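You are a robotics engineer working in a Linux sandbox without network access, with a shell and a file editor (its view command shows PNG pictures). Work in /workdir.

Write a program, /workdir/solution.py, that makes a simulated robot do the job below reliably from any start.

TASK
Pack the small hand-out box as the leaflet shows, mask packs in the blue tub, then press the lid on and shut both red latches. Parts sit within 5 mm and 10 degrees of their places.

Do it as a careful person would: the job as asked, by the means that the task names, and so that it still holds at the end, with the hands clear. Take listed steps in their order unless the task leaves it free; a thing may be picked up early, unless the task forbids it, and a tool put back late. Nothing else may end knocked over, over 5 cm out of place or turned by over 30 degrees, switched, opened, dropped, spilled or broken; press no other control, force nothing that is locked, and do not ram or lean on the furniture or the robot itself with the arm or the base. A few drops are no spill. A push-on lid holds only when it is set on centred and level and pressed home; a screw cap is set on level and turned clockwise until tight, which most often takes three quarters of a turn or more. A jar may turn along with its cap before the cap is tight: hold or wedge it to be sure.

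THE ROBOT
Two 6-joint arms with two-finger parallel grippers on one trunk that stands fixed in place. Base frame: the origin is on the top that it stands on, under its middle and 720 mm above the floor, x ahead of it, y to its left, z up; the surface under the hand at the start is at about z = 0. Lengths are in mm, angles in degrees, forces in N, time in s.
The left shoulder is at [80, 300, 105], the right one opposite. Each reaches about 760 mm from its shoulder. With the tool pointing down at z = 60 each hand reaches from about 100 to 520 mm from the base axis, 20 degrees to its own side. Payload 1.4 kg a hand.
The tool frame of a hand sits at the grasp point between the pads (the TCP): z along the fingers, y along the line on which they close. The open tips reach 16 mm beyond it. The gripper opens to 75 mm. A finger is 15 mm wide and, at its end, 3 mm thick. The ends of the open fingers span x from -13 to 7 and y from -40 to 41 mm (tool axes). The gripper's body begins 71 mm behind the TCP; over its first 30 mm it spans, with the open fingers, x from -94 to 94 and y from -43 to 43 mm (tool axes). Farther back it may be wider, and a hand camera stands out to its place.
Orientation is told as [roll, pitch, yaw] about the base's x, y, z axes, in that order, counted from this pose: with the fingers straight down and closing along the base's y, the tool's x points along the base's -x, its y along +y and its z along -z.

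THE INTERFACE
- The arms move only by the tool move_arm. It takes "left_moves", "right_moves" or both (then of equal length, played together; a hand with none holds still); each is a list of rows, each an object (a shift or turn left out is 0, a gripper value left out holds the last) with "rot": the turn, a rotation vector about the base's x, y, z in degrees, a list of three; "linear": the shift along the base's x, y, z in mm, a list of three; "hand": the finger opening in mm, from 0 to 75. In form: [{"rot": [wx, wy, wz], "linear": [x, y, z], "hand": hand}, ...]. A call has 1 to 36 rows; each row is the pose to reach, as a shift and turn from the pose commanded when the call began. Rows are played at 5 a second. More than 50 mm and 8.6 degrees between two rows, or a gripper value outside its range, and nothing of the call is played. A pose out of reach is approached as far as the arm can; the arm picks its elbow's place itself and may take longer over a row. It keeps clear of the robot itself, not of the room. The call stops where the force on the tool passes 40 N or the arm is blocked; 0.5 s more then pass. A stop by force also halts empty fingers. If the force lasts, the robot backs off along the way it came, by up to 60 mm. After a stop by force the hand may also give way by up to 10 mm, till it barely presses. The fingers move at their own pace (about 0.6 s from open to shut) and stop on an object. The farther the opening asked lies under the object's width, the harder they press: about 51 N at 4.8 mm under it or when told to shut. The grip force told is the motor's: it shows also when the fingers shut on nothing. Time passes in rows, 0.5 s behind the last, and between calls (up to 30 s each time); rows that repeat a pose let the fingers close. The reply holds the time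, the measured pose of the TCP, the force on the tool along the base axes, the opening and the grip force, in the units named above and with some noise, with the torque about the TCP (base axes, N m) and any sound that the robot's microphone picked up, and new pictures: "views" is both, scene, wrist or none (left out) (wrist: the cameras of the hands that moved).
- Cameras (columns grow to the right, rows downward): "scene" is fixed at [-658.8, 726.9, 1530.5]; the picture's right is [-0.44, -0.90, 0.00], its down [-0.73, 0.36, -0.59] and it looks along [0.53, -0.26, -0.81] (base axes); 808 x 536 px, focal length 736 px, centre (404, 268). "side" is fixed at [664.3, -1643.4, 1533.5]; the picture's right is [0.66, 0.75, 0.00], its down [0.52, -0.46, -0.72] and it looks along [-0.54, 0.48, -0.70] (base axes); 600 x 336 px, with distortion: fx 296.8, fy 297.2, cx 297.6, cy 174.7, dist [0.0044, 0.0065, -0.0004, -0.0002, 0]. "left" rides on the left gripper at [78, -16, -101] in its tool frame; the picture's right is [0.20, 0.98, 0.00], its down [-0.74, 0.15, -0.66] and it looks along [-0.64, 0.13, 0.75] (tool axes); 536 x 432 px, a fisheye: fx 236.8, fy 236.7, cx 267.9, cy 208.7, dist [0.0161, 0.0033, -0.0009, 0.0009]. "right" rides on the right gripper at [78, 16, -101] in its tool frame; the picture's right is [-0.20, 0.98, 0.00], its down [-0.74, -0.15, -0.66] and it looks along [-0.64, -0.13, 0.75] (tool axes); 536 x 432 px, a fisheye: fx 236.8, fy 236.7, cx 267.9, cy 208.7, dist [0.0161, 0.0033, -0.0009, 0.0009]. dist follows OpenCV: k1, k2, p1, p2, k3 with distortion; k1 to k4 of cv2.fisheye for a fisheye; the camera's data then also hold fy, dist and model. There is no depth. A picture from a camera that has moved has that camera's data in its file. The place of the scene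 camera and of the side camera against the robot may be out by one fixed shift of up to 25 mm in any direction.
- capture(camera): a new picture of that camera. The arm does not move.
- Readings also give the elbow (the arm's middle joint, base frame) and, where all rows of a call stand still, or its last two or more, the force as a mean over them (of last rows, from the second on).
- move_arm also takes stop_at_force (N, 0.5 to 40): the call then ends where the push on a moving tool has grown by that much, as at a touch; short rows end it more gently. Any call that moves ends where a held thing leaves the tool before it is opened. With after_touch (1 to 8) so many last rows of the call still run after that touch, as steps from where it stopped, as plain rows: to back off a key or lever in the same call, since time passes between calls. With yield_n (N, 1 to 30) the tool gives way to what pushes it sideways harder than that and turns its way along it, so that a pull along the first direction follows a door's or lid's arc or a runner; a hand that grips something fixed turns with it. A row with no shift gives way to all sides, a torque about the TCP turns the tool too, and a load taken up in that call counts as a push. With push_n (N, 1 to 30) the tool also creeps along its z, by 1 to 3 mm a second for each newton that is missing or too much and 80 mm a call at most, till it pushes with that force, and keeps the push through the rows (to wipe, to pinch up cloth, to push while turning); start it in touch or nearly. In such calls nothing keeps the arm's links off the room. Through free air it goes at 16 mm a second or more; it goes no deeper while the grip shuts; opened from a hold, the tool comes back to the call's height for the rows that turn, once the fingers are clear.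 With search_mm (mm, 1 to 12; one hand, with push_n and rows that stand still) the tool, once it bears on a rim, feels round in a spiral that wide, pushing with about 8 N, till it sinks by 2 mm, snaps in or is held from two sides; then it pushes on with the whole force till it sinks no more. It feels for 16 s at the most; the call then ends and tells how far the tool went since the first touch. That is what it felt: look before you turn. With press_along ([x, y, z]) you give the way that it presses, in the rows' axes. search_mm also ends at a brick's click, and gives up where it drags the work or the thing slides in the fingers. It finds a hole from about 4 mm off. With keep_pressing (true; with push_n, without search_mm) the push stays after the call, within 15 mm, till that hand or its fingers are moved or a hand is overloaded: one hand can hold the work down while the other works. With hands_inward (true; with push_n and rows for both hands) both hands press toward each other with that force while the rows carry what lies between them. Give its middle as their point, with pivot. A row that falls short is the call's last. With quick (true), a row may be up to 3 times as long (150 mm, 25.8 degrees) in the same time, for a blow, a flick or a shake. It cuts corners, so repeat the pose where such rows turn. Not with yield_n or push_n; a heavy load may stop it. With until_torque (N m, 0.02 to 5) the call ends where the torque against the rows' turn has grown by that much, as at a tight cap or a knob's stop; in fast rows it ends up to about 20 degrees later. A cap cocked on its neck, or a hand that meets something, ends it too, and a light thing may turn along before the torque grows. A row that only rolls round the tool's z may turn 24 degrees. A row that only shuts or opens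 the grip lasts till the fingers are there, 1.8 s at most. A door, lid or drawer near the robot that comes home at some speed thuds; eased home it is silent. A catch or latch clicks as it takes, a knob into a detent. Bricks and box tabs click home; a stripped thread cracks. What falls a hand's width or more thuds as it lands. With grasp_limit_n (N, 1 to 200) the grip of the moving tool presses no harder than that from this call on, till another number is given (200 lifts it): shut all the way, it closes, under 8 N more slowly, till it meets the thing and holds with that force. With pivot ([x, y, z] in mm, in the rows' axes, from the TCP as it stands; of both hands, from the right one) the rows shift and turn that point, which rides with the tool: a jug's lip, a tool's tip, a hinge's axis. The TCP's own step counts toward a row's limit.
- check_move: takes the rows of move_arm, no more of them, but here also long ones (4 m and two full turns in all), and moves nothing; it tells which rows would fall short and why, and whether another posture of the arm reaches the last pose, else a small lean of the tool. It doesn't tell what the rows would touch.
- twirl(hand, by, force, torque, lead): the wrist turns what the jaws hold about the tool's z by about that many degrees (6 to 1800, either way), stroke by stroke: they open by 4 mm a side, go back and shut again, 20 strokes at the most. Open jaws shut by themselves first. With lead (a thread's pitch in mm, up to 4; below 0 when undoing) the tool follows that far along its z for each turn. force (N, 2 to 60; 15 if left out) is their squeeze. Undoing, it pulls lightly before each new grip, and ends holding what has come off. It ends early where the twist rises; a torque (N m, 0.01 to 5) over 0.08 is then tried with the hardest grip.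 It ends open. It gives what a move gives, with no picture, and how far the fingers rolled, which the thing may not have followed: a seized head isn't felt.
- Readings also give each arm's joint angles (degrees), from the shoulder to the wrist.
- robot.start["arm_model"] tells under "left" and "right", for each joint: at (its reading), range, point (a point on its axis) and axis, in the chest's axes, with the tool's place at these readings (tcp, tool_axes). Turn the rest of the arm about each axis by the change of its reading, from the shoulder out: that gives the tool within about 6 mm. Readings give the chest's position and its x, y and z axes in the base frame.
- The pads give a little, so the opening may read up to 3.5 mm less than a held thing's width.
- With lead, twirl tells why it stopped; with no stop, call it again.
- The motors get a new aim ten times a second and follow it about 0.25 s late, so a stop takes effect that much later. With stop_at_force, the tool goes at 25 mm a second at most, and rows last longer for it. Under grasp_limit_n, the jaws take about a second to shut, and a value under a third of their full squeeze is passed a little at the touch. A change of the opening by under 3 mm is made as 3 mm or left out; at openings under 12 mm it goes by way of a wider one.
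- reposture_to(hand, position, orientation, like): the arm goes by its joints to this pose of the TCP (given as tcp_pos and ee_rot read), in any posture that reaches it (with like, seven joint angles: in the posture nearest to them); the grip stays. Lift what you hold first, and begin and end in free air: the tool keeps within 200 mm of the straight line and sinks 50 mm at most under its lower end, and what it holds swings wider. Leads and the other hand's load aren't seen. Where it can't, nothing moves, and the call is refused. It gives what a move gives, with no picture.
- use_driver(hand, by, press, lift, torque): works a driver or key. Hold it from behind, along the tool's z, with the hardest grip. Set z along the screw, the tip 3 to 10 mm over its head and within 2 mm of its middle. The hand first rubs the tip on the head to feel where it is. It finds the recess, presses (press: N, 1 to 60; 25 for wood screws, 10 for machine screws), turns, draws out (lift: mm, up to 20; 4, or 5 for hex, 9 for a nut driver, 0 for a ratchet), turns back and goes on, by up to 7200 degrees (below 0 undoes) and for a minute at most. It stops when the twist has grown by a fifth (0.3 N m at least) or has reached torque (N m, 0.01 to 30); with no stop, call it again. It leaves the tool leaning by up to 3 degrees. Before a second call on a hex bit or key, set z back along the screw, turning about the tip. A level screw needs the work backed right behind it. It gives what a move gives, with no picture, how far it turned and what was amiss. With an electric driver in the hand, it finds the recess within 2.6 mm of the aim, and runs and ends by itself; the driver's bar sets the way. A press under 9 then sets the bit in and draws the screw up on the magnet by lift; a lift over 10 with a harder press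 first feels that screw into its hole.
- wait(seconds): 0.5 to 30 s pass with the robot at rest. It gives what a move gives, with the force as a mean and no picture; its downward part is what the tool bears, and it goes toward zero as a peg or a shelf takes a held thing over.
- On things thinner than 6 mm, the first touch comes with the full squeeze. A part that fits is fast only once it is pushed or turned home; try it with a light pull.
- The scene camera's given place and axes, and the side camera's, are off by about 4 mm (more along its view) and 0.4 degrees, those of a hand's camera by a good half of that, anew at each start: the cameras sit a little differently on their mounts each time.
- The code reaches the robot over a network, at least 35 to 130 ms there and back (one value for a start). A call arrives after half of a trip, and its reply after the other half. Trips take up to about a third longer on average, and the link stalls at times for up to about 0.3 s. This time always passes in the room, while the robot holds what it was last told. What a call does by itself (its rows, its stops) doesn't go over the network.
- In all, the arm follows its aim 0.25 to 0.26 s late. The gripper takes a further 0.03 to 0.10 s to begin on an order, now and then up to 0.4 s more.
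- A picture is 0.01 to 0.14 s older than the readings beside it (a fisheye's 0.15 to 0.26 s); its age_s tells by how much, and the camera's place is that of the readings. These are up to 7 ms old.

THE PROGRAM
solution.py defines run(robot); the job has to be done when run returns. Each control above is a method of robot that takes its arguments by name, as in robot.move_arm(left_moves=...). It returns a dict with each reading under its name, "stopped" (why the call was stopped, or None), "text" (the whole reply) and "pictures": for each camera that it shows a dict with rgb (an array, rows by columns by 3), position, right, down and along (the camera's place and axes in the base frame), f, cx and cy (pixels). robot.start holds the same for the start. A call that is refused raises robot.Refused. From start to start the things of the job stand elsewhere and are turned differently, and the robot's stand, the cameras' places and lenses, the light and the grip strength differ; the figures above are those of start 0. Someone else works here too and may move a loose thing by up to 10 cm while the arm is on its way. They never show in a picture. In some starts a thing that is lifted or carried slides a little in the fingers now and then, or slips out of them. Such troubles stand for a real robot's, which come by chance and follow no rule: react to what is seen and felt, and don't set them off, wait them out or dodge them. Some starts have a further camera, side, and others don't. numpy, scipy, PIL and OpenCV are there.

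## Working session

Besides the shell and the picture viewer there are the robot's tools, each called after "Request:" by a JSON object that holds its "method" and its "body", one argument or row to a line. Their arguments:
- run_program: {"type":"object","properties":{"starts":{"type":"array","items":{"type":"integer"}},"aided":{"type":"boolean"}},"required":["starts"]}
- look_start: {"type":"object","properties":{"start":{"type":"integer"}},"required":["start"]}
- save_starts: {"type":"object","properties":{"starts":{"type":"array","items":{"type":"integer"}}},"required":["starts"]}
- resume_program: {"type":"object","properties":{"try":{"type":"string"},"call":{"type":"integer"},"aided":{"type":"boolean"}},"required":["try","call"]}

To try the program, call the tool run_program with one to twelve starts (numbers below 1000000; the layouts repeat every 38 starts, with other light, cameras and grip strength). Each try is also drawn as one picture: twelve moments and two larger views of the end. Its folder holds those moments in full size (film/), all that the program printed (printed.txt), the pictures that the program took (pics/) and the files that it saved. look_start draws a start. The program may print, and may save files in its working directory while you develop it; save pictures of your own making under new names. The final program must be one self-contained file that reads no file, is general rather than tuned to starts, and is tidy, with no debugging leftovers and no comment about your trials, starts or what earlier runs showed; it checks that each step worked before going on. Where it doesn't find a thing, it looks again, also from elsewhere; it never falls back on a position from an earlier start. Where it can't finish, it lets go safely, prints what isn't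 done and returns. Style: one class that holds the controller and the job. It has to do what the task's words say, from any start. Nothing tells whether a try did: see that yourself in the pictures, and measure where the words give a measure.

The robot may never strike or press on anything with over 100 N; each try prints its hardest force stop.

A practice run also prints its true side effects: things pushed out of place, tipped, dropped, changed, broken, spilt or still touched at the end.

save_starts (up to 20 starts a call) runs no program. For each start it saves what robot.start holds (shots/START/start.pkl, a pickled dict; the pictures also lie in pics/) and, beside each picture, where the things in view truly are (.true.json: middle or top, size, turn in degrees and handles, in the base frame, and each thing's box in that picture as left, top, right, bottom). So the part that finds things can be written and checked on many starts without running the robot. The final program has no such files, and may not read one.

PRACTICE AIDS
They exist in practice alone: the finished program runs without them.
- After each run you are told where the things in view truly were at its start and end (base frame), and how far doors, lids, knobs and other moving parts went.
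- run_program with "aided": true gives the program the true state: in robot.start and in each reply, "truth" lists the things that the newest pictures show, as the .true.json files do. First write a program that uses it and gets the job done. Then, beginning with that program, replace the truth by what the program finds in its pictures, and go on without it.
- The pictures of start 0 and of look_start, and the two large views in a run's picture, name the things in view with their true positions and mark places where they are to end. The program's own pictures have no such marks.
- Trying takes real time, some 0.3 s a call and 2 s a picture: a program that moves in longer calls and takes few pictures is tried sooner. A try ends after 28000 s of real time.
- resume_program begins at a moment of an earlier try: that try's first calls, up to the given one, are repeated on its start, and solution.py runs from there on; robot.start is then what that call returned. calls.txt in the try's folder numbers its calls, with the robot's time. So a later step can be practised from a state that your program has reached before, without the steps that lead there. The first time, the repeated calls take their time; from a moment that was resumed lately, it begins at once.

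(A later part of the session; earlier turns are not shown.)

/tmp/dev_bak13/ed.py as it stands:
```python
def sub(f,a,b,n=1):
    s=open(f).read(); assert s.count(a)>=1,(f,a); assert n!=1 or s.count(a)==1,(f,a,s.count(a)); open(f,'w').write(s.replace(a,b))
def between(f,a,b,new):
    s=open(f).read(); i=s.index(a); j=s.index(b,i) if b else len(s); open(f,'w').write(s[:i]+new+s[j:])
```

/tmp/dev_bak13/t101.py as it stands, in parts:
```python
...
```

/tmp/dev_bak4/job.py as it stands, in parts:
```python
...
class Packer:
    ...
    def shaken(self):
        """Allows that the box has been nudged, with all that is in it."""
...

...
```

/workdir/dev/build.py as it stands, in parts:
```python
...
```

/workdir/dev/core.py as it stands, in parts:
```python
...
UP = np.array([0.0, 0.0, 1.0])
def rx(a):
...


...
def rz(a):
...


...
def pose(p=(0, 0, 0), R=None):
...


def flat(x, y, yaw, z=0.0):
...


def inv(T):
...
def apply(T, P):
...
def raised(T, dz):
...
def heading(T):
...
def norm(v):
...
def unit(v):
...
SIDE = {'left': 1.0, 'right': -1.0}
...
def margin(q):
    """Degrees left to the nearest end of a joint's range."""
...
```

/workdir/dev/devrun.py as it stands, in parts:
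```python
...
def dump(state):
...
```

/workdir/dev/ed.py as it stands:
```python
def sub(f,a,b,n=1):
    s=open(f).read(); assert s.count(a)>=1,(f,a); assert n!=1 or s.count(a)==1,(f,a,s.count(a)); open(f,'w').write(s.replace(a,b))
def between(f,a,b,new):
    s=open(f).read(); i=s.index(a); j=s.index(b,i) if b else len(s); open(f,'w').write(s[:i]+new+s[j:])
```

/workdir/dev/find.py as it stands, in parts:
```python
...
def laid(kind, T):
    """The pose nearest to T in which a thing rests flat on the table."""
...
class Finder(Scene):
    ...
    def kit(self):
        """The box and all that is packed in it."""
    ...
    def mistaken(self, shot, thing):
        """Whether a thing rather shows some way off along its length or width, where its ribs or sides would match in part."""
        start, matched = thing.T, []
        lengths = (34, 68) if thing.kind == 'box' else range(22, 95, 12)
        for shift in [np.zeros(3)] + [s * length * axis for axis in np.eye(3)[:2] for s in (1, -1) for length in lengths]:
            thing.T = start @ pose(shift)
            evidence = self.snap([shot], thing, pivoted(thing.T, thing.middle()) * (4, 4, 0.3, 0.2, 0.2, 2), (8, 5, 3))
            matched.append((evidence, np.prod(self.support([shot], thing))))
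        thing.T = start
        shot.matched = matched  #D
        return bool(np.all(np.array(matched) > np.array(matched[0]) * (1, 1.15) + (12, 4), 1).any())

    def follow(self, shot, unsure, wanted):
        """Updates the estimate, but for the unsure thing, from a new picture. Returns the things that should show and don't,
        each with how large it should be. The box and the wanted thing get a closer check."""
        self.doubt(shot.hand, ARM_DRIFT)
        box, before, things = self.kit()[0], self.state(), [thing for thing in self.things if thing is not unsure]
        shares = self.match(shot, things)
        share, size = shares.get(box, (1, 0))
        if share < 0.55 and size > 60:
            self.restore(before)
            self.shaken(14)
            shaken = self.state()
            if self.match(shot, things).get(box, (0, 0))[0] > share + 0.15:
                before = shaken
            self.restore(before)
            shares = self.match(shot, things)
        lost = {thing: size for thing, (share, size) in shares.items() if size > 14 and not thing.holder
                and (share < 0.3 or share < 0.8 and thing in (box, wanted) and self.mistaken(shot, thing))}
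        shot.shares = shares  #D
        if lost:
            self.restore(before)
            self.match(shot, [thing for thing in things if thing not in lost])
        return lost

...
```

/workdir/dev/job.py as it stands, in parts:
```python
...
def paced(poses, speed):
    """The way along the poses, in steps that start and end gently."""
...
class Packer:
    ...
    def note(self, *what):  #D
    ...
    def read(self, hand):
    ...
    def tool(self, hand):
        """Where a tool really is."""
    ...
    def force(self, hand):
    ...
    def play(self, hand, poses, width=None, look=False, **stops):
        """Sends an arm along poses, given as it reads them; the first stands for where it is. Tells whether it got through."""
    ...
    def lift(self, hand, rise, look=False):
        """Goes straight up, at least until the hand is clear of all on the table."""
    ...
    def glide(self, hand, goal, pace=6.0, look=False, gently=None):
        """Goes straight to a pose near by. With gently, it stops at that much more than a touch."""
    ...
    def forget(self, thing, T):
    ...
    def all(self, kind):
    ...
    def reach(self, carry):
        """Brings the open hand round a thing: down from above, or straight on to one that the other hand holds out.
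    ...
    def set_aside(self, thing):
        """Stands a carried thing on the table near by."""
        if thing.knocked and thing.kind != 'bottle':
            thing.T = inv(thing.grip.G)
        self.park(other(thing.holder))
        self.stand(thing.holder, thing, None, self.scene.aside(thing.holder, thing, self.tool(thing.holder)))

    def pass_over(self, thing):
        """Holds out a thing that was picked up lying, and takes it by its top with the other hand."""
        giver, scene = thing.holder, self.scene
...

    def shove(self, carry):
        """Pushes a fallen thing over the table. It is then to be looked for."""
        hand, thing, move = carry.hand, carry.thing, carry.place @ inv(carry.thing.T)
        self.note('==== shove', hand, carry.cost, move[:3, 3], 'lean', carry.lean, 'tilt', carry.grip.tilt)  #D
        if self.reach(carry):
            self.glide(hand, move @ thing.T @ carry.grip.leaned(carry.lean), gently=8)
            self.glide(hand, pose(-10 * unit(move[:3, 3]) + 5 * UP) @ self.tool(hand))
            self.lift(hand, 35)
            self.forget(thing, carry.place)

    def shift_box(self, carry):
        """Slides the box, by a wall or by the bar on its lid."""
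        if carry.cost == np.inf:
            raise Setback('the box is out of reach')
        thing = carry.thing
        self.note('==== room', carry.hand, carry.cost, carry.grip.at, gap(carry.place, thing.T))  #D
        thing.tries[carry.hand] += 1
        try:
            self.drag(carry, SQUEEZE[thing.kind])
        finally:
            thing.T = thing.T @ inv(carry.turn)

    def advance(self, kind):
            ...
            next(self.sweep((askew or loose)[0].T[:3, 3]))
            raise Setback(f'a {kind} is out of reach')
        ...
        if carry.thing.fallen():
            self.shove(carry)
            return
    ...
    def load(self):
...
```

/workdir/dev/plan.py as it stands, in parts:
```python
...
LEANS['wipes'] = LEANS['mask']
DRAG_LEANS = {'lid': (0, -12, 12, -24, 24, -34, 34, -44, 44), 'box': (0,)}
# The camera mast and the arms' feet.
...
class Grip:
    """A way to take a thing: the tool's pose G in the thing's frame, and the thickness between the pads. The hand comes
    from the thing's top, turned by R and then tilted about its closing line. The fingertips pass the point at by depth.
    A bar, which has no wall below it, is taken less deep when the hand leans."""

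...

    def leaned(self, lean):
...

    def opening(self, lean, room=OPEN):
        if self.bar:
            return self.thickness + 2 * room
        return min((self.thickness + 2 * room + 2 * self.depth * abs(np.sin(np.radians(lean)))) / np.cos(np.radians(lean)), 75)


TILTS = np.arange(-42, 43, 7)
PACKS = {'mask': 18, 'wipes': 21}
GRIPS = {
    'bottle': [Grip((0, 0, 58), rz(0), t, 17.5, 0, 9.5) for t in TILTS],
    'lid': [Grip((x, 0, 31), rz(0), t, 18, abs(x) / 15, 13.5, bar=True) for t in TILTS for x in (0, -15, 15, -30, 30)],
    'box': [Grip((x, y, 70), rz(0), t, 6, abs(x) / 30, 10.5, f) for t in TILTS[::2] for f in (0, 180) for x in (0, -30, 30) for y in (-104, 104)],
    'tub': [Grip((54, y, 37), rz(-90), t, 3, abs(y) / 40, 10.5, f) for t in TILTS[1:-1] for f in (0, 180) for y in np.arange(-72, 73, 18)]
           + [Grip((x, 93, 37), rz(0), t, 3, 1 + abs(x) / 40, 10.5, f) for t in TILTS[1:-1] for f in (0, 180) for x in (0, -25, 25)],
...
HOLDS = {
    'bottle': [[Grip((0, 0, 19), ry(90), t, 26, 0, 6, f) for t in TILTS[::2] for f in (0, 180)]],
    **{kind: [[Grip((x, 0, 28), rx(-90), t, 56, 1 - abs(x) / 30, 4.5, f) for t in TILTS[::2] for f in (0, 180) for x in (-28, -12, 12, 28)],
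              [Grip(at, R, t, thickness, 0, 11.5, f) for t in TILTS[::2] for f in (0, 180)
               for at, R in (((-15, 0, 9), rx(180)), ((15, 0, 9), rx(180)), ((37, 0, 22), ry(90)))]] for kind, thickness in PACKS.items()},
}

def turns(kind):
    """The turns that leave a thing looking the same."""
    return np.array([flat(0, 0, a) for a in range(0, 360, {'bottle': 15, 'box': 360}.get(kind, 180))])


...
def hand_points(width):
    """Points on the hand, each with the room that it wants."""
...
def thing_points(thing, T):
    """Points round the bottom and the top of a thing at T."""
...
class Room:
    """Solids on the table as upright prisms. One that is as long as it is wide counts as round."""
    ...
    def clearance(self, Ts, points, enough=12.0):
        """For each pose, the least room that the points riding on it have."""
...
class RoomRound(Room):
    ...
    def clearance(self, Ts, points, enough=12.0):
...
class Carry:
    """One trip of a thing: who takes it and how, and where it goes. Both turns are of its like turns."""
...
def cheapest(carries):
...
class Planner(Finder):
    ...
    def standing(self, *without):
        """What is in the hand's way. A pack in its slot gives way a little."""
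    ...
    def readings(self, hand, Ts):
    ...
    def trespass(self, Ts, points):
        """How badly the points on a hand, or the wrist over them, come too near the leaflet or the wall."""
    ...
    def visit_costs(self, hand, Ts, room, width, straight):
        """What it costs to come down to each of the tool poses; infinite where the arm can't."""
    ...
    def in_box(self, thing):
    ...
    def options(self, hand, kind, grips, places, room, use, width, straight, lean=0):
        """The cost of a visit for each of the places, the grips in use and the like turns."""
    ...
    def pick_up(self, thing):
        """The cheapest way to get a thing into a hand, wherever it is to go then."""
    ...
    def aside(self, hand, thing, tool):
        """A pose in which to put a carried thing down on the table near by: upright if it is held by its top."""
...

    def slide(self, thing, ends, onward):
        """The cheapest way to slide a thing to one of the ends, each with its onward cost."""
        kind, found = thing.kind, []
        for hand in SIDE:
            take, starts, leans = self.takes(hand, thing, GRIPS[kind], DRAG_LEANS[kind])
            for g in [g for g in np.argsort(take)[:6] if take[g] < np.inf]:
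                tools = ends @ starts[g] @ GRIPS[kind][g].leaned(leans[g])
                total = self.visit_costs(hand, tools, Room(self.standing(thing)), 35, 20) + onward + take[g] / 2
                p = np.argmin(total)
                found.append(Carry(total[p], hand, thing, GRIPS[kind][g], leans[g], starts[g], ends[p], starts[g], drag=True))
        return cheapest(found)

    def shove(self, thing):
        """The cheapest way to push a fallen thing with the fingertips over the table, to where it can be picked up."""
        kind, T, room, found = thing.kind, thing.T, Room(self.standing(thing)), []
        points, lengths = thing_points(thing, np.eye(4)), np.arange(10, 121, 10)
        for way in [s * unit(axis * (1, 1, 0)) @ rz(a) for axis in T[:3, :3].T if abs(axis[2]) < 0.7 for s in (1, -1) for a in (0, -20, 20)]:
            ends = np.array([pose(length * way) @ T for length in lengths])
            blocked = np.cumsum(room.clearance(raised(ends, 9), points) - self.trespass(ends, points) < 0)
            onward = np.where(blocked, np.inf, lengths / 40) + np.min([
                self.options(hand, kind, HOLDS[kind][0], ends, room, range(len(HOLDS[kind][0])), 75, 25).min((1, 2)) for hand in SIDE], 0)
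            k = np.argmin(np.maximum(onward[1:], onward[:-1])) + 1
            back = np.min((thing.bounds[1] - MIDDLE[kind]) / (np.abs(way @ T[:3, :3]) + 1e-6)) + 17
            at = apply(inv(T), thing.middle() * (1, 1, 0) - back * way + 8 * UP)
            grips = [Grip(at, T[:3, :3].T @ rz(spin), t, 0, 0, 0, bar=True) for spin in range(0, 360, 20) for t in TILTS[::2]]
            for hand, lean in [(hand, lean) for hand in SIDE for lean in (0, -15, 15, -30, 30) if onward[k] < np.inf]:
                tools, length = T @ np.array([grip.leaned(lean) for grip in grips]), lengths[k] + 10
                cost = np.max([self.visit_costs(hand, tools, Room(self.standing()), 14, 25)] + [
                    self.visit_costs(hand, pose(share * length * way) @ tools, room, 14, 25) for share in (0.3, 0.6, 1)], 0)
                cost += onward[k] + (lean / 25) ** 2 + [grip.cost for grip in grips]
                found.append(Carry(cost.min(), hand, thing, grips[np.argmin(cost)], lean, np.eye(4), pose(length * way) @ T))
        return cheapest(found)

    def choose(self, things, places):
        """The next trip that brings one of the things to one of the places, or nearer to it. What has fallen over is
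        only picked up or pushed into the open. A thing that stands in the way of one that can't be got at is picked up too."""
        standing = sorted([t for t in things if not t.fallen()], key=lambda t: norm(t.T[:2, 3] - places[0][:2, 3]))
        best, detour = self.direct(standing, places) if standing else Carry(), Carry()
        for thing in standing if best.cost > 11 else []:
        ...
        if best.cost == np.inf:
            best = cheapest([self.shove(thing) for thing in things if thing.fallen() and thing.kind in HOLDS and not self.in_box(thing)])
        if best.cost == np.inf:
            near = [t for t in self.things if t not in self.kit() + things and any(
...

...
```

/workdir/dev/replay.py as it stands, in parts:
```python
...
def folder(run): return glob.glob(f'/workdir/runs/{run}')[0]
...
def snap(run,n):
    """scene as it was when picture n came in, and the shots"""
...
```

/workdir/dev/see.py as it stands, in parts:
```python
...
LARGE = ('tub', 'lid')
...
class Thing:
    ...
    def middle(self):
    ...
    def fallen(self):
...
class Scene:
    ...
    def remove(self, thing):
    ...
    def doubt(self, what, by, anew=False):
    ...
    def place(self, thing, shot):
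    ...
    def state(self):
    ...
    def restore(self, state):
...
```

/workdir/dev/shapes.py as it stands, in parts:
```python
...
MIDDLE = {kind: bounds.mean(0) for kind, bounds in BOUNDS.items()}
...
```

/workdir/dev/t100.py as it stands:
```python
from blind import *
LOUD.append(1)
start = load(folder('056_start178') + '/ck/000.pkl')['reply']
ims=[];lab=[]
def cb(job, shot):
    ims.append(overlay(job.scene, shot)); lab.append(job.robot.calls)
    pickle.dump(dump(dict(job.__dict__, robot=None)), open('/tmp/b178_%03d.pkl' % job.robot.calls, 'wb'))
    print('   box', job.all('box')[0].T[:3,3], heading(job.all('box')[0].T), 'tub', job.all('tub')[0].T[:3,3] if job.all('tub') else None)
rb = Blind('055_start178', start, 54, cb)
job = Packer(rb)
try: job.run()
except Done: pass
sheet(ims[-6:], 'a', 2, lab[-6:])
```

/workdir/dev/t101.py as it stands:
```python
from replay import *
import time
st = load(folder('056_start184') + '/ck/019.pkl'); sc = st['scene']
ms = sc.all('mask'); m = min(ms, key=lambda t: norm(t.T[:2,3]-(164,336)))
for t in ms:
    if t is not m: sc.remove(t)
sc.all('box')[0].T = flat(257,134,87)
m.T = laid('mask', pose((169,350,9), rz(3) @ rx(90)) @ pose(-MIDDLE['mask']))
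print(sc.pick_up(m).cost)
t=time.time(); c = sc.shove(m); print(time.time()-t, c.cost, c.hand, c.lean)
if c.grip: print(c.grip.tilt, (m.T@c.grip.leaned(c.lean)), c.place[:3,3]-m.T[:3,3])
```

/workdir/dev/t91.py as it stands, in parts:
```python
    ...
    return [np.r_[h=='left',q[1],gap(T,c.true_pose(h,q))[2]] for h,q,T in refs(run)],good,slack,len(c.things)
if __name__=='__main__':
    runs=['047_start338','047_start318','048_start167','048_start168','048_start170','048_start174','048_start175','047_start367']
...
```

```bash
cd /workdir/dev; (timeout 400 python3 t102.py 050_start168 050_start170 > /tmp/t102.out 2>&1 &); cat >> t101.py <<'E'
thing=m; self=sc
kind, T, room = thing.kind, thing.T, Room(self.standing(thing))
points, lengths = thing_points(thing, np.eye(4)), np.arange(10, 121, 10)
for way in [s * unit(axis * (1, 1, 0)) @ rz(a) for axis in T[:3, :3].T if abs(axis[2]) < 0.7 for s in (1, -1) for a in (0, -20, 20)]:
    ends = np.array([pose(length * way) @ T for length in lengths])
    blocked = np.cumsum(room.clearance(raised(ends, 9), points) - self.trespass(ends, points) < 0)
    onward = np.where(blocked, np.inf, lengths / 40) + np.min([
        self.options(hand, kind, HOLDS[kind][0], ends, room, range(len(HOLDS[kind][0])), 75, 25).min((1, 2)) for hand in SIDE], 0)
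    print(way, blocked, onward)
    back = np.min((thing.bounds[1] - MIDDLE[kind]) / (np.abs(way @ T[:3, :3]) + 1e-6)) + 17
    at = apply(inv(T), thing.middle() * (1, 1, 0) - back * way + 8 * UP)
    if way[1]>0.5:
        grips = [Grip(at, T[:3, :3].T @ rz(spin), t, 0, 0, 0, bar=True) for spin in range(0, 360, 20) for t in TILTS[::2]]
        for lean in (0,-15,15,-30,30):
            tools = T @ np.array([grip.leaned(lean) for grip in grips])
            mg = np.minimum(margin(self.readings('left', tools)), margin(self.readings('left', raised(tools,25))))
            cl = Room(self.standing()).clearance(tools, hand_points(14))
            k=np.argmax(np.where(mg>2.5,cl,-99)); print('   ',apply(T,at),lean, k//7*20, grips[k].tilt, mg[k], cl[k])
E
python3 t101.py
```

```text
inf
3.7057132720947266 inf left 0
-42 [[ -0.7  -0.    0.7  93.3]
 [ -0.    1.    0.  322.6]
 [ -0.7   0.   -0.7  20.3]
 [  0.    0.    0.    1. ]] [119.7  50.8   0. ]
[1.  0.1 0. ] [ 0  1  2  3  4  5  6  7  8  9 10 11] [inf inf inf inf inf inf inf inf inf inf inf inf]
[0.9 0.4 0. ] [0 0 0 0 0 0 0 0 0 0 0 0] [inf inf inf inf inf inf inf inf 6.9 4.7 4.  4.2]
[ 1.  -0.3  0. ] [ 0  1  2  3  4  5  6  7  8  9 10 11] [inf inf inf inf inf inf inf inf inf inf inf inf]
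[-1.  -0.1  0. ] [ 1  2  3  4  5  6  7  8  9 10 11 12] [inf inf inf inf inf inf inf inf inf inf inf inf]
[-0.9 -0.4  0. ] [ 1  2  3  4  5  6  7  8  9 10 11 12] [inf inf inf inf inf inf inf inf inf inf inf inf]
[-1.   0.3  0. ] [ 1  2  3  4  5  6  7  8  9 10 11 12] [inf inf inf inf inf inf inf inf inf inf inf inf]
[ 0.1 -1.   0. ] [ 1  2  2  3  4  5  6  7  8  9 10 11] [inf inf inf inf inf inf inf inf inf inf inf inf]
[ 0.4 -0.9  0. ] [ 0  0  1  2  3  4  5  6  7  8  9 10] [inf inf inf inf inf inf inf inf inf inf inf inf]
[-0.3 -1.   0. ] [ 1  2  3  4  5  6  7  8  9 10 11 12] [inf inf inf inf inf inf inf inf inf inf inf inf]
[-0.1  1.   0. ] [0 0 0 0 0 0 0 0 0 0 0 0] [inf inf inf 3.1 2.5 2.7 3.  3.2 3.5 3.7 4.  4.2]
    [171.4 305.1   8. ] 0 100 0 17.218070368461355 0.4366778512834628
    [171.4 305.1   8. ] -15 80 0 13.064887081114449 0.5487714265921722
    [171.4 305.1   8. ] 15 300 -42 7.17746166346511 -3.3922393391897288
    [171.4 305.1   8. ] -30 120 0 4.950428168964919 -3.564004033678742
    [171.4 305.1   8. ] 30 340 -14 15.10185637638719 -2.690722223529395
[-0.4  0.9  0. ] [0 0 0 0 0 1 2 3 4 4 4 4] [inf inf inf inf 3.3 inf inf inf inf inf inf inf]
    [187.3 306.9   8. ] 0 100 0 19.646314653871983 -0.5885493913048379
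    [187.3 306.9   8. ] -15 100 14 13.51844472638193 -2.748524606247173
    [187.3 306.9   8. ] 15 300 -28 14.039780645325294 -2.3846067303081337
    [187.3 306.9   8. ] -30 160 0 3.772220538061447 -3.982852113182929
    [187.3 306.9   8. ] 30 340 -14 16.75916980940856 -4.668680886224156
[0.3 1.  0. ] [0 0 0 0 0 0 0 0 0 0 0 0] [inf inf inf 4.  2.5 2.7 3.  3.2 3.5 3.7 4.  4.2]
    [155.3 305.2   8. ] 0 80 14 17.116583507720307 -3.7951503259765644
    [155.3 305.2   8. ] -15 80 0 12.055297182592241 -0.10464775785316816
    [155.3 305.2   8. ] 15 280 -28 5.969622682869357 -3.959690959964125
    [155.3 305.2   8. ] -30 100 0 5.1170991072646785 -3.8304723234483333
    [155.3 305.2   8. ] 30 300 -28 5.022560027651963 -4.276491574007338
```

```bash
cd /workdir/dev; PYTHONPATH=. python3 - <<'E'
from ed import *
between('plan.py', '    def shove(self, thing):', '    def choose(self, things, places):', '''    def shove(self, thing):
        """The cheapest way to push a fallen thing with the closed fingers over the table, to where it can be picked up."""
        kind, T, room, found = thing.kind, thing.T, Room(self.standing(thing)), []
        points, lengths, holds = thing_points(thing, np.eye(4)), np.arange(10, 121, 10), HOLDS[kind][0]
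        for way in [s * unit(axis * (1, 1, 0)) @ rz(a) for axis in T[:3, :3].T if abs(axis[2]) < 0.7 for s in (1, -1) for a in (0, -20, 20)]:
            ends = np.array([pose(length * way) @ T for length in lengths])
            clear = room.clearance(raised(ends, 9), points) - self.trespass(ends, points)
            takes = [self.options(hand, kind, holds, ends, room, range(len(holds)), 75, 25).min((1, 2)) for hand in SIDE]
            onward = np.min(takes, 0) + np.where(np.cumsum(clear < min(clear[0], 0) - 1), np.inf, lengths / 40)
            onward = np.maximum(onward[1:], onward[:-1])
            side = np.min((thing.bounds[1] - MIDDLE[kind]) / (np.abs(way @ T[:3, :3]) + 1e-6))
            for back in (9, 14, 22) if onward.min() < np.inf else ():
                at = apply(inv(T), thing.middle() * (1, 1, 0) - (side + back) * way + 8 * UP)
                grips = [Grip(at, T[:3, :3].T @ rz(spin), t, 0, 0, 0) for spin in range(0, 360, 20) for t in TILTS[::2]]
                poses = [(grip, lean) for grip in grips for lean in (0, -15, 15, -30, 30)]
                tools, move = T @ np.array([grip.leaned(lean) for grip, lean in poses]), (lengths[np.argmin(onward)] + back) * way
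                for hand in SIDE:
                    cost = self.visit_costs(hand, tools, Room(self.standing()), 0, 25)
                    for share in (0.3, 0.6, 1):
                        k = np.flatnonzero(cost < np.inf)
                        cost[k] = np.maximum(cost[k], self.visit_costs(hand, pose(share * move) @ tools[k], room, 0, 25))
                    cost += [onward.min() + grip.cost + (lean / 25) ** 2 for grip, lean in poses]
                    found.append(Carry(cost.min(), hand, thing, *poses[np.argmin(cost)], np.eye(4), pose(move) @ T))
        return cheapest(found)

''')
sub('plan.py', '''        if self.bar:
            return self.thickness + 2 * room
''', '''        if not self.thickness:
            return 0
        if self.bar:
            return self.thickness + 2 * room
''')
sub('plan.py', '''    A bar, which has no wall below it, is taken less deep when the hand leans."""''', '''    A bar, which has no wall below it, is taken less deep when the hand leans. With no thickness, the fingers stay shut."""''')
E
sed -n '/def shove/,/def choose/p' plan.py | tail -5; head -14 t101.py > t101b.py; sed -i '/^thing=m/,$d' t101.py; python3 t101.py; cat /tmp/t102.out
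```

```text
                    cost += [onward.min() + grip.cost + (lean / 25) ** 2 for grip, lean in poses]
                    found.append(Carry(cost.min(), hand, thing, *poses[np.argmin(cost)], np.eye(4), pose(move) @ T))
        return cheapest(found)

    def choose(self, things, places):
inf
4.297962665557861 inf left 0
-42 [[ -0.7  -0.    0.7 100.7]
 [ -0.    1.    0.  325.7]
 [ -0.7   0.   -0.7  20.3]
 [  0.    0.    0.    1. ]] [109.5  46.5   0. ]
```

```bash
cd /workdir/dev; cat >> t101.py <<'E'
thing=m; self=sc
kind, T, room = thing.kind, thing.T, Room(self.standing(thing))
way=unit(np.array([-0.05,1,0]))
for back in (9,14,22):
    at = apply(inv(T), thing.middle() * (1, 1, 0) - (28+back) * way + 8 * UP)
    grips = [Grip(at, T[:3, :3].T @ rz(spin), t, 0, 0, 0) for spin in range(0, 360, 20) for t in TILTS[::2]]
    for lean in (0,-15,15,-30,30):
        tools = T @ np.array([grip.leaned(lean) for grip in grips])
        mg = np.minimum(margin(self.readings('left', tools)), margin(self.readings('left', raised(tools,25))))
        cl = Room(self.standing()).clearance(tools, hand_points(0))
        k=np.argmax(np.where(mg>2.5,cl,-99)); print(back,lean, k//7*20, grips[k].tilt, self.readings('left', tools[k]), round(mg[k]), round(cl[k],1), [self.visit_costs('left', pose(d*way)@tools[k][None], room, 0, 25)[0].round(1) for d in (0,15,30,55)], room.clearance(pose(55*way)@tools[k][None], hand_points(0)))
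E
python3 t101.py | tail -15; cat /tmp/t102.out
```

```text
9 0 100 -14 [ -4.8 -32.5 150.1  66.8 103.7  93.1] 15 -1.8 [np.float64(inf), np.float64(6.5), np.float64(5.1), np.float64(2.8)] [7.3]
9 -15 100 -14 [ -6.2 -13.2 141.2  70.9 102.8  91.4] 10 -1.3 [np.float64(inf), np.float64(1.5), np.float64(1.4), np.float64(inf)] [0.7]
9 15 320 -14 [-18.2 -19.7 145.1  63.   70.1 -59.6] 18 -2.1 [np.float64(inf), np.float64(inf), np.float64(1.2), np.float64(1.3)] [6.6]
9 -30 140 14 [-50.4  -3.  144.5  71.7  76.3  87.5] 9 -6.2 [np.float64(2.1), np.float64(1.8), np.float64(1.8), np.float64(1.8)] [5.5]
9 30 340 -14 [-33.4  -7.9 141.9  65.4  61.  -56.1] 16 -3.4 [np.float64(9.2), np.float64(1.3), np.float64(1.4), np.float64(1.4)] [6.1]
14 0 100 0 [-23.6 -31.9 151.1  63.9  89.9  74.1] 17 -1.7 [np.float64(inf), np.float64(7.0), np.float64(4.7), np.float64(0.9)] [9.]
14 -15 80 0 [-13.3 -10.8 140.5  67.2  95.7  65.1] 14 -1.4 [np.float64(1.7), np.float64(1.1), np.float64(1.0), np.float64(1.0)] [8.3]
14 15 300 -28 [-26.9 -17.1 145.2  68.4  61.2 -88.9] 13 0.2 [np.float64(inf), np.float64(1.8), np.float64(2.0), np.float64(2.1)] [5.1]
14 -30 140 0 [-35.5  -3.2 140.7  74.8  82.8 100.4] 6 -1.6 [np.float64(1.9), np.float64(1.9), np.float64(1.8), np.float64(1.8)] [7.6]
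14 30 320 -28 [-36.4  -5.6 142.1  69.3  55.9 -78. ] 12 -1.6 [np.float64(4.2), np.float64(1.9), np.float64(2.0), np.float64(2.2)] [4.8]
22 0 100 0 [-20.1 -32.7 151.4  64.4  89.8  77.6] 17 -0.1 [np.float64(inf), np.float64(7.5), np.float64(6.0), np.float64(2.1)] [9.]
22 -15 100 0 [-17.3 -13.4 142.6  68.8  91.7  80.7] 12 0.9 [np.float64(5.0), np.float64(1.2), np.float64(1.1), np.float64(1.1)] [8.3]
22 15 300 -42 [ -40.4  -12.7  147.4   71.9   51.4 -105.1] 9 1.7 [np.float64(7.8), np.float64(2.8), np.float64(3.6), np.float64(inf)] [3.8]
22 -30 140 0 [-33.3  -4.2 141.6  74.7  81.7 102.3] 6 0.5 [np.float64(2.8), np.float64(1.9), np.float64(1.9), np.float64(1.8)] [7.6]
22 30 320 -28 [-34.2  -7.1 143.2  68.3  55.1 -75.6] 13 -1.1 [np.float64(inf), np.float64(1.8), np.float64(1.9), np.float64(2.1)] [4.8]
```

```bash
cd /workdir/dev; cat /tmp/t102.out; cp plan.py /tmp/plan_shove.py; cp job.py /tmp/job_shove.py; PYTHONPATH=. python3 - <<'E'
from ed import *
between('plan.py', '    def shove(self, thing):', '    def choose(self, things, places):', '''    def draw_out(self, pack):
        """The cheapest way to draw a pack that lies flat to where it can be picked up."""
        room, holds, points = Room(self.standing(pack)), HOLDS[pack.kind][0], thing_points(pack, np.eye(4))
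        moves = np.array([length * rz(a)[:, 0] for a in range(0, 360, 20) for length in range(30, 131, 20)])
        ways = np.array([[pose(share * move) @ pack.T for share in np.linspace(0, 1, 9)] for move in moves])
        clear = room.clearance(raised(ways.reshape(-1, 4, 4), 9), points).reshape(len(ways), -1)
        takes = np.min([self.options(hand, pack.kind, holds, ways[:, -1], room, range(len(holds)), 75, 25).min((1, 2)) for hand in SIDE], 0)
        onward = np.where(clear.min(1) > min(clear[0, 0], 0) - 2, takes + norm(moves) / 50 - clear[:, -1] / 4, np.inf)
        return self.slide(pack, ways[:, -1], onward, TOUCHES[pack.kind])

''')
sub('plan.py', '''            best = cheapest([self.shove(thing) for thing in things if thing.fallen() and thing.kind in HOLDS and not self.in_box(thing)])
''', '''            best = cheapest([self.draw_out(t) for t in things if t.kind in PACKS and abs(t.T[2, 1]) > 0.8 and not self.in_box(t)])
''')
sub('plan.py', 'only picked up or pushed into the open.', 'only picked up or drawn into the open.')
sub('plan.py', '''    def slide(self, thing, ends, onward):
        """The cheapest way to slide a thing to one of the ends, each with its onward cost."""
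        kind, found = thing.kind, []
        for hand in SIDE:
            take, starts, leans = self.takes(hand, thing, GRIPS[kind], DRAG_LEANS[kind])
            for g in [g for g in np.argsort(take)[:6] if take[g] < np.inf]:
                tools = ends @ starts[g] @ GRIPS[kind][g].leaned(leans[g])
''', '''    def slide(self, thing, ends, onward, grips=None):
        """The cheapest way to slide a thing to one of the ends, each with its onward cost."""
        grips, found = grips or GRIPS[thing.kind], []
        for hand in SIDE:
            take, starts, leans = self.takes(hand, thing, grips, DRAG_LEANS[thing.kind])
            for g in [g for g in np.argsort(take)[:6] if take[g] < np.inf]:
                tools = ends @ starts[g] @ grips[g].leaned(leans[g])
''')
sub('plan.py', 'Carry(total[p], hand, thing, GRIPS[kind][g], leans[g], starts[g], ends[p], starts[g], drag=True)', 'Carry(total[p], hand, thing, grips[g], leans[g], starts[g], ends[p], starts[g], drag=True)')
sub('plan.py', "-44, 44), 'box': (0,)}", "-44, 44), 'box': (0,), 'mask': (0, -15, 15), 'wipes': (0, -15, 15)}")
sub('plan.py', '''

def turns(kind):''', '''# Ways to stand the shut fingers on a pack that lies flat.
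TOUCHES = {kind: [Grip((x, thickness / 2 + 4, 28), rx(-90), t, 0, abs(x) / 25, 0, f) for t in TILTS[2:-2:2] for f in range(0, 360, 20)
                  for x in (0, -25, 25)] for kind, thickness in PACKS.items()}


def turns(kind):''')
between('job.py', '    def shove(self, carry):', '    def shift_box(self, carry):', '''    def draw_out(self, carry):
        """Draws a pack that lies flat over the table, under the fingertips. It is then to be looked for."""
        hand, move = carry.hand, (carry.place @ inv(carry.thing.T))[:3, 3]
        self.note('==== draw', hand, carry.cost, move, 'lean', carry.lean, 'tilt', carry.grip.tilt, carry.grip.at)  #D
        if self.reach(carry):
            self.glide(hand, raised(self.tool(hand), -12), 3, gently=0)
            start = self.read(hand)
            self.note('   touch', self.tool(hand)[:3, 3], self.force(hand))  #D
            self.play(hand, paced([start, pose(move) @ start], 0.15), push_n=4, press_along=[0, 0, -1])
            self.note('   drawn', self.tool(hand)[:3, 3], self.force(hand))  #D
            self.lift(hand, 35)
            self.forget(carry.thing, carry.place)

''')
sub('job.py', '            self.shove(carry)', '            self.draw_out(carry)')
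E
cat > t101.py <<'E'
from replay import *
import time
st = load(folder('056_start184') + '/ck/085.pkl'); sc = st['scene']
m = [t for t in sc.all('mask') if not t.packed][0]
box = sc.all('box')[0]; print(box.T[:3,3], heading(box.T))
move = flat(box.T[0,3]-78, box.T[1,3]-15, heading(box.T)+1) @ inv(box.T)
for t in sc.kit(): t.T = move @ t.T
st['home'] = move @ st['home']; sc.shaken(2)
m.T = laid('mask', pose((169,350,9), rz(3) @ rx(90)) @ pose(-MIDDLE['mask']))
print(sc.pick_up(m).cost)
t=time.time(); c = sc.draw_out(m); print(time.time()-t, c.cost, c.hand, c.lean)
if c.grip: print(c.grip.tilt, c.grip.at, (m.T@c.turn@c.grip.leaned(c.lean)), c.place[:3,3]-m.T[:3,3])
sc.remove(m); st['last_seen']=np.array([169.,350,9]); st['parked']={'right':False}
pickle.dump(dump(st), open(folder('056_start184')+'/ck/101.pkl','wb'))
E
python3 t101.py; echo '{"minutes":20,"stop":"wipes","resume":["056_start184",101]}' > conf.json; python3 build.py devrun
```

```text
Setback: 'right'
Setback: 'left'
Setback: 'left'
30 looks
box 1 refit 0 lost by share 0 caught 0 missed [(60, 60, [0.38, 96.16])]
tub 0 refit 0 lost by share 0 caught 0 missed []
mask 0 refit 0 lost by share 0 caught 0 missed []
wipes 0 refit 0 lost by share 0 caught 0 missed []
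bottle 0 refit 0 lost by share 0 caught 0 missed []
lid 0 refit 0 lost by share 0 caught 0 missed []
[336.3 148.1  -0.3] 86.24831345246386
inf
0.8565394878387451 0.9828732884932214 left 0
14 [ 0. 13. 28.] [[  0.2  -1.    0.1 168.1]
 [ -0.9  -0.2  -0.2 353.9]
 [  0.2  -0.   -1.   38. ]
 [  0.    0.    0.    1. ]] [25.  43.3  0. ]
```

```bash
cd /workdir/dev; cat > t102.py <<'E'
# false alarms and hits of mistaken()
from replay import *
import sys, time
from multiprocessing import Pool
def work(run):
    out=[]; np.random.seed(1)
    ns=sorted(int(os.path.basename(f)[:-4]) for f in glob.glob(folder(run)+'/look/[0-9]*.jpg'))
    for n in ns:
        try: sc,shots=snap(run,n)
        except Exception as e: continue
        if not shots or not sc.kit(): continue
        shot=shots[0]; self=sc
        near=[t for t in sc.things if not t.holder and t not in sc.kit() and norm((t.middle()-shot.tool[:3,3])[:2])<(90 if t.kind in LARGE else 45)]
        wanted=near[0] if near and shot.width>5 and not any(t.holder for t in sc.things) else None
        if wanted: sc.doubt(wanted,(8,8,.1,.1,.1,3))
        else: sc.shaken()
        before=self.state()
        if wanted is not None and (wanted.kind in LARGE or np.random.rand()<0.4) or np.random.rand()<0.15:
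            t = wanted or self.kit()[0]
            ax = 1 if t.kind in ('tub','box') else 0
            d = np.random.choice((-1,1))*np.random.uniform(28,60)
            move = t.T @ pose(np.eye(3)[ax]*d) @ inv(t.T)
            for u in (self.kit() if t is self.kit()[0] else [t]): u.T = move @ u.T
            shot.matched=None
            lost=self.follow(shot, None, wanted)
            off=norm(t.T[:3,3]-before[2][self.things.index(t)][:3,3]) if t not in lost else 99
            out.append(('fake', (run,n), t.kind, round(d), round(off), t in lost, np.round(shot.shares.get(t,(0,0)),2).tolist(), shot.matched and (np.round(shot.matched[0]).tolist(), np.round(max(shot.matched)).tolist())))
            self.restore(before)
        shot.matched=None; t0=time.time()
        lost=self.follow(shot, None, wanted)
        for t in lost:
            if shot.shares[t][0]>=0.3: out.append(('FALSE', run, n, t.kind, np.round(shot.shares[t],2).tolist(), np.round(shot.matched[0]).tolist(), np.round(max(shot.matched)).tolist()))
        out.append(('n', shot.matched and round(float(max(m[0] for m in shot.matched[1:])-shot.matched[0][0])), time.time()-t0))
    return out
if __name__=='__main__':
    with Pool(2) as p: res=sum(p.map(work, sys.argv[1:]),[])
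    ns=[r for r in res if r[0]=='n']
    print(len(ns),'looks', sum(r[1] is not None for r in ns), 'checked; top leads', sorted([r[1] for r in ns if r[1] is not None])[-15:], 'time', np.mean([r[2] for r in ns]))
    for r in res:
        if r[0] in ('FALSE','err'): print(r)
    fk_=[r for r in res if r[0]=='fake' and r[6][1]>14]
    for k in ('box','tub','mask','wipes','bottle','lid'):
        rs=[r for r in fk_ if r[2]==k]
        print(k, len(rs), 'refit', sum(r[4]<8 for r in rs), 'lost by share', sum(r[4]>=8 and r[6][0]<0.3 for r in rs), 'caught', sum(r[4]>=8 and r[6][0]>=0.3 and r[5] for r in rs), 'missed', *[(r[1],r[3],r[4],r[6],r[7]) for r in rs if r[4]>=8 and not r[5]], sep=' | ')
E
(OMP_NUM_THREADS=1 OPENBLAS_NUM_THREADS=1 timeout 560 python3 t102.py 050_start168 050_start170 053_start167 054_start171 > /tmp/t102.out 2>&1 &)
```

```text
(no output)
```

Request:
{"method": "resume_program", "body": {
  "try": "055_start184",
  "call": 101
}}

```text
start 184: the program ran to its end; ended at 584 s after 70 calls; force stops 0; side effects: none; picture: runs/057_start184/film.png
truly, at the start (base frame, mm): hand-out box middle [255.0, 134.0, 38.0], turned 87.0 degrees; mask tub middle [549.0, 328.0, 22.0], turned 21.0 degrees; face mask pack middle [164.0, 336.0, 28.0], turned 0.0 degrees; pocket wipes pack middle [466.0, -91.0, 28.0], turned -74.0 degrees; pocket gel bottle middle [416.0, -294.0, 33.0], turned -131.0 degrees; face mask pack middle [133.0, 431.0, 28.0], turned 153.0 degrees; pocket wipes pack middle [262.0, -74.0, 28.0], turned 3.0 degrees; pocket gel bottle middle [553.0, 143.0, 33.0], turned -27.0 degrees; face mask pack middle [204.0, 542.0, 28.0], turned -35.0 degrees; pocket wipes pack middle [132.0, -108.0, 28.0], turned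 25.0 degrees; pocket gel bottle middle [449.0, -193.0, 33.0], turned -29.0 degrees; face mask pack middle [306.0, 400.0, 28.0], turned -14.0 degrees; pocket wipes pack middle [349.0, -380.0, 28.0], turned 61.0 degrees; pocket gel bottle middle [317.0, -128.0, 33.0], turned -89.0 degrees; face mask pack middle [186.0, 685.0, 28.0], turned -88.0 degrees; pocket wipes pack middle [344.0, -214.0, 28.0], turned 87.0 degrees
truly, at the end (base frame, mm): hand-out box middle [255.0, 134.0, 38.0], turned 87.0 degrees; mask tub middle [249.0, 53.0, 26.0], turned -93.0 degrees; face mask pack middle [317.0, 50.0, 36.0], turned 87.0 degrees; pocket wipes pack middle [466.0, -91.0, 28.0], turned -74.0 degrees; pocket gel bottle middle [416.0, -294.0, 33.0], turned -131.0 degrees; face mask pack middle [180.0, 58.0, 36.0], turned 88.0 degrees; pocket wipes pack middle [262.0, -74.0, 28.0], turned 3.0 degrees; pocket gel bottle middle [553.0, 143.0, 33.0], turned -27.0 degrees; face mask pack middle [282.0, 50.0, 36.0], turned 87.0 degrees; pocket wipes pack middle [132.0, -108.0, 28.0], turned 25.0 degrees; pocket gel bottle middle [449.0, -193.0, 33.0], turned -29.0 degrees; face mask pack middle [214.0, 53.0, 36.0], turned -92.0 degrees; pocket wipes pack middle [349.0, -380.0, 28.0], turned 61.0 degrees; pocket gel bottle middle [317.0, -128.0, 33.0], turned -89.0 degrees; face mask pack middle [248.0, 53.0, 36.0], turned 88.0 degrees; pocket wipes pack middle [344.0, -214.0, 28.0], turned 87.0 degrees
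stop
```

```bash
cd /workdir; grep -v "TEXT\| look " runs/057_start184/notes.txt | cut -c1-190 | head -70; cat /tmp/t102.out
```

```text
103 343 spot mask [] none
105 350 spot mask [(0.0, 0.57, 1271), (0.0, 0.61, 1256)] [170.3 348.7  12.1]
109 370 spot close mask 3 [(0.0, 0.72, 3029), (0.0, 0.72, 3018), (0.0, 0.71, 2489)]
109 370 rests [-14.2 291.5 -27.5] 116.8 False
109 FOUND mask [169.7 348.7   9. ] [-0.0, 1.0, -0.0] -177 []
109 370 ==== draw left 1.0 [ 8.7 49.2  0. ] lean 0 tilt 14 [ 0. 13. 28.]
111 382    over [ 0.   0.4  0.2 -0.1 -0.  -0. ]
112 385    line [ 0.5 -0.2  0.6  0.1 -0.2 -0.4]
113 387    at [-0.  -0.7  0.4 -0.  -0.1 -0.2]
114 388 stop stopped in row 6 (left hand): the force on the tool changed by as much as was asked;  [ 0.1 -0.5  8.1 -0.4  0.1  0. ] [-2.9, -1.3, 0.4]
114 388    touch [169.5 351.   34.4] [-2.9 -1.3  0.4]
115 391    drawn [174.5 385.2  32.9] [-1.4 -5.3  5.1]
118 400 spot mask [(0.0, 0.65, 1327), (0.0, 0.65, 1335)] [176.3 379.6  11.2]
122 420 spot close mask 3 [(0.0, 0.68, 2869), (0.0, 0.68, 2902), (0.0, 0.68, 2528)]
122 420 rests [ -8.3 321.8 -27.5] 116.6 False
122 FOUND mask [175.7 378.8   9. ] [0.0, 1.0, 0.0] -176 []
122 420 ==== draw left 0.4 [ 5.2 29.5  0. ] lean 0 tilt 0 [ 0. 13. 28.]
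124 431    over [ 0.2  0.   0.3 -0.2 -0.1 -0.1]
125 434    line [-0.4 -0.2 -0.6 -0.3 -0.1 -0.1]
126 436    at [ 0.1 -0.6  0.4  0.3  0.1 -0.5]
127 438 stop stopped in row 6 (left hand): the force on the tool changed by as much as was asked;  [-0.4 -0.9  5.9 -0.3  0.  -0. ] [-1.4, 0.0, 3.2]
127 438    touch [176.4 376.7  32.7] [-1.4  0.   3.2]
128 440    drawn [175.6 393.3  32.2] [-1.5 -5.4  6. ]
131 449 spot mask [(0.0, 0.65, 1277), (0.0, 0.65, 1323)] [176.7 393.6   9.3]
135 469 spot close mask 3 [(0.0, 0.67, 2420), (0.0, 0.67, 2418), (0.0, 0.35, 1021), (0.0, 0.67, 2212)]
135 469 rests [ -7.8 336.3 -27.4] 116.5 False
135 FOUND mask [176.1 393.1   9. ] [0.0, 1.0, 0.0] -176 []
135 469 ==== pick mask left 3.5 lean 0 at [-28.   0.  28.] [ 0. -1. -0.] [176.1 393.1   9. ]
137 484    over [ 0.4 -0.1 -1.  -0.6 -0.3  0. ]
138 486    line [ 0.4  0.6  0.1 -0.  -0.2 -0.5]
139 489    at [ 0.   0.2  0.3  0.2  0.3 -0.2]
140 491 grip 54.3 15.7
140 491 ==== pass 4.3 [17.  0. 47.] 0.0 [252.9  18.3 159. ] [0.4 0.5 0.8]
142 499    in hand [ 0.5 -0.4  0.1 -0.2  0.4  0.2] 54.3 
144 507    over [-0.5  2.6 -0.8 -0.2  0.1 -0. ]
145 510    line [ 0.1 -0.7  0.8  0.2  0.2 -0. ]
146 513    at [-2.6 -0.   1.5  0.4  0.5  0.7]
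147 515 grip 17.6 16.9
153 533    in hand [ 1.8  0.2 -0.3  0.1  0.5  0.3] 17.2 
154 538    in hand [ 0.2  0.  -0.   0.   0.2  0. ] 17.2 
154 538    over [ 2.1  2.2 19.7  0.2 -0.1 -0.5]
155 541    line [ 0.3 -0.5 -2.   0.   0.1 -0.6]
156 543    down -4 [ 0.6  0.1 -0.7  0.2 -0.1  0. ]
158 547 rests [  48.9 -136.6   -8.2] 33.4 False
158 547    seen ([28], 1.0, 38)
158 547 ==== mask right 2.3 lean 0 at [ 0.  0. 47.] [370.3 -85.3] -> [ -0. -68.   3.] 
161 558    over [ 1.2  0.3  1.9  0.1 -0.4  0.5]
162 561    line [ 0.1  0.5 -0.3  0.1 -0.2  0.5]
163 564    at [ 0.1  0.5  0.1  0.1 -0.1  0.4]
164 566 grip 17.4 16.6
164 566    slant 0 0
165 569    in hand [ 0.4 -0.  -0.2 -0.   0.6 -0.1] 17.4 
166 572    in hand [ 0.   0.1  0.2 -0.   0.1 -0.1] 17.4 
166 572    over [-1.   1.8 52.1 -0.4  0.3  0.3]
167 575    line [-0.7 -0.1 -0.2 -0.1 -0.1  0.2]
168 577    down 30.0 [ 1.  -1.2 30.   0.2 -0.1 -0.3]
169 580    down -4 [-0.2  1.4 -0.4  0.4 -0.3 -0.1]
171 584 rests [ 0.6 -0.7  0.2] 1.1 True
171 584    seen ([28, -43, -41], 0.88, 52)
212 looks 50 checked; top leads [-18, -14, -11, -11, -9, -6, -6, -5, -5, -2, -2, 5, 5, 6, 9] time 0.5944407514806064
box | 20 | refit | 1 | lost by share | 13 | caught | 6 | missed
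tub | 6 | refit | 0 | lost by share | 3 | caught | 2 | missed | (('054_start171', 47), -29, 34, [0.87, 148.9], None)
mask | 10 | refit | 0 | lost by share | 4 | caught | 5 | missed | (('053_start167', 88), -57, 61, [0.39, 60.56], ([-2.0, 13.0], [7.0, 13.0]))
wipes | 11 | refit | 0 | lost by share | 7 | caught | 3 | missed | (('053_start167', 170), 41, 61, [0.44, 59.42], ([-2.0, 22.0], [-2.0, 22.0]))
bottle | 7 | refit | 0 | lost by share | 5 | caught | 0 | missed | (('053_start167', 212), 45, 26, [0.44, 56.76], ([0.0, 19.0], [0.0, 19.0])) | (('053_start167', 237), -33, 39, [0.33, 75.88], ([-7.0, 13.0], [0.0, 0.0]))
lid | 21 | refit | 0 | lost by share | 4 | caught | 6 | missed | (('050_start168', 22), -28, 35, [0.83, 418.31], None) | (('050_start168', 32), -31, 26, [0.73, 291.29], ([83.0, 215.0], [123.0, 239.0])) | (('050_start168', 33), -40, 43, [0.67, 381.65], ([88.0, 216.0], [158.0, 250.0])) | (('050_start168', 45), -29, 37, [0.86, 383.13], None) | (('050_start168', 46), -57, 58, [0.87, 349.27], None) | (('050_start168', 57), 38, 28, [0.8, 376.69], ([139.0, 249.0], [168.0, 277.0])) | (('050_start168', 58), -45, 43, [0.87, 381.64], None) | (('050_start168', 70), 33, 30, [0.74, 390.19], ([122.0, 268.0], [172.0, 307.0])) | (('050_start170', 21), 60, 33, [0.79, 434.19], ([155.0, 287.0], [198.0, 313.0])) | (('050_start170', 22), -28, 27, [0.8, 468.66], None) | (('050_start170', 43), 32, 32, [0.67, 385.28], ([93.0, 248.0], [137.0, 281.0]))
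```

```bash
cd /workdir/dev; PYTHONPATH=. python3 - <<'E'
from ed import *
sub('find.py', 'np.array(matched) > np.array(matched[0]) * (1, 1.15) + (12, 4), 1)', 'np.subtract(matched, matched[0]) > (12, 4), 1)')
sub('find.py', 'and (share < 0.3 or share < 0.8 and thing in (box, wanted) and self.mistaken(shot, thing))}', 'and (share < 0.3 or (thing is wanted or thing is box and share < 0.85) and self.mistaken(shot, thing))}')
sub('job.py', 'paced([start, pose(move) @ start], 0.15)', 'paced([start, pose(move + 15 * unit(move)) @ start], 0.15)')
sub('job.py', '''        """Stands a carried thing on the table near by."""
''', '''        """Stands a carried thing on the table near by. One that keeps giving trouble is then looked for anew."""
''')
sub('job.py', '''self.scene.aside(thing.holder, thing, self.tool(thing.holder)))
''', '''self.scene.aside(thing.holder, thing, self.tool(thing.holder)))
        if sum(thing.tries.values()) > 1 and thing in self.scene.things:
            self.forget(thing, thing.T)
''')
sub('plan.py', 'for length in range(30, 131, 20)])', 'for length in range(45, 146, 20)])')
E
sed -i "s/out.append(('n', shot.matched/out.append(('w', wanted and wanted.kind, wanted and shot.shares.get(wanted,(1,0))[0], run, n))\n        out.append(('n', shot.matched/" t102.py
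sed -i "s/^    for r in res:$/    print('low wanted', sorted((round(float(r[2]),2),r[1],r[3],r[4]) for r in res if r[0]=='w' and r[1])[:8])\n    for r in res:/" t102.py
time OMP_NUM_THREADS=1 OPENBLAS_NUM_THREADS=1 timeout 560 python3 t102.py 050_start168 053_start173 053_start167 054_start171 057_start184 054_start169 2>&1 | cut -c1-1500; sed -i 's/shot.matched = matched  #D/shot.matched = matched  #D/' find.py; python3 t100.py 2>&1 | sed -n '19,30p' | cut -c1-200
```

```text
426 looks 151 checked; top leads [-9, -8, -5, -3, -2, 0, 2, 3, 4, 4, 5, 7, 7, 9, 10] time 0.7258130563816554
low wanted [(0.0, 'bottle', '053_start167', 223), (0.0, 'bottle', '053_start167', 224), (0.0, 'bottle', '053_start167', 248), (0.0, 'bottle', '053_start173', 297), (0.0, 'mask', '053_start167', 34), (0.0, 'mask', '053_start173', 60), (0.0, 'mask', '053_start173', 61), (0.0, 'wipes', '053_start167', 117)]
box | 50 | refit | 2 | lost by share | 34 | caught | 13 | missed | (('057_start184', 166), -43, 47, [0.39, 213.79], ([-7.0, 70.0], [-7.0, 70.0]))
tub | 12 | refit | 0 | lost by share | 4 | caught | 8 | missed
mask | 22 | refit | 0 | lost by share | 9 | caught | 12 | missed | (('053_start167', 88), -57, 61, [0.39, 60.56], ([-2.0, 13.0], [7.0, 13.0]))
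wipes | 24 | refit | 0 | lost by share | 13 | caught | 7 | missed | (('053_start173', 100), 30, 39, [0.32, 49.81], ([-5.0, 12.0], [-5.0, 9.0])) | (('053_start173', 147), -52, 46, [0.38, 70.49], ([-4.0, 17.0], [-0.0, 12.0])) | (('053_start167', 170), 41, 61, [0.44, 59.42], ([-2.0, 22.0], [-2.0, 22.0])) | (('054_start169', 197), 51, 51, [0.32, 57.87], ([-7.0, 17.0], [4.0, 26.0]))
bottle | 14 | refit | 0 | lost by share | 8 | caught | 1 | missed | (('053_start173', 250), -29, 16, [0.81, 54.71], ([20.0, 29.0], [20.0, 29.0])) | (('053_start173', 262), 52, 52, [0.32, 51.45], ([-7.0, 14.0], [-7.0, 14.0])) | (('053_start173', 276), -29, 25, [0.3, 66.19], ([-9.0, 12.0], [0.0, 0.0])) | (('053_start167', 212), 45, 26, [0.44, 56.76], ([0.0, 19.0], [0.0, 19.0])) | (('053_start167', 237), -33, 39, [0.33, 75.88], ([-7.0, 13.0], [0.0, 0.0]))
lid | 18 | refit | 0 | lost by share | 8 | caught | 10 | missed
28 0 ==== tub left 5.2 lean 12 at [ 54. -18.  37.] [568.9 158.7] -> [-79.   0.   4.] 
PIC 31 [ 3.7 -1.2  3.2 -0.7 -0.8 -0.6]
31 0 doubt [('tub', 103)]
PIC 33 [ 13.4  -5.  -39.3   1.    1.1   0.1]
33 0 doubt [('tub', 118)]
33 0 look [-0.1  0.  -0.1 -0.1 -0.1 -0. ] bo0.61/128 tu0.53/118 LOST
   box [312.4  70.1  -0. ] -103.20194794019078 tub [568.9 158.8  -0.1]
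33 0 SETBACK the tub is not where it was 
Setback: the tub is not where it was
PIC 44 [ 138.8 -101.9 -195.8  -12.3   14.9   49.6]
44 0 look [-0.2  0.  -0.1 -0.  -0.1  0. ] bo0.79/123 
   box [312.4  70.   -0. ] -103.23236966537878 tub None
real	4m24.891s
user	6m40.802s
sys	0m1.088s
```

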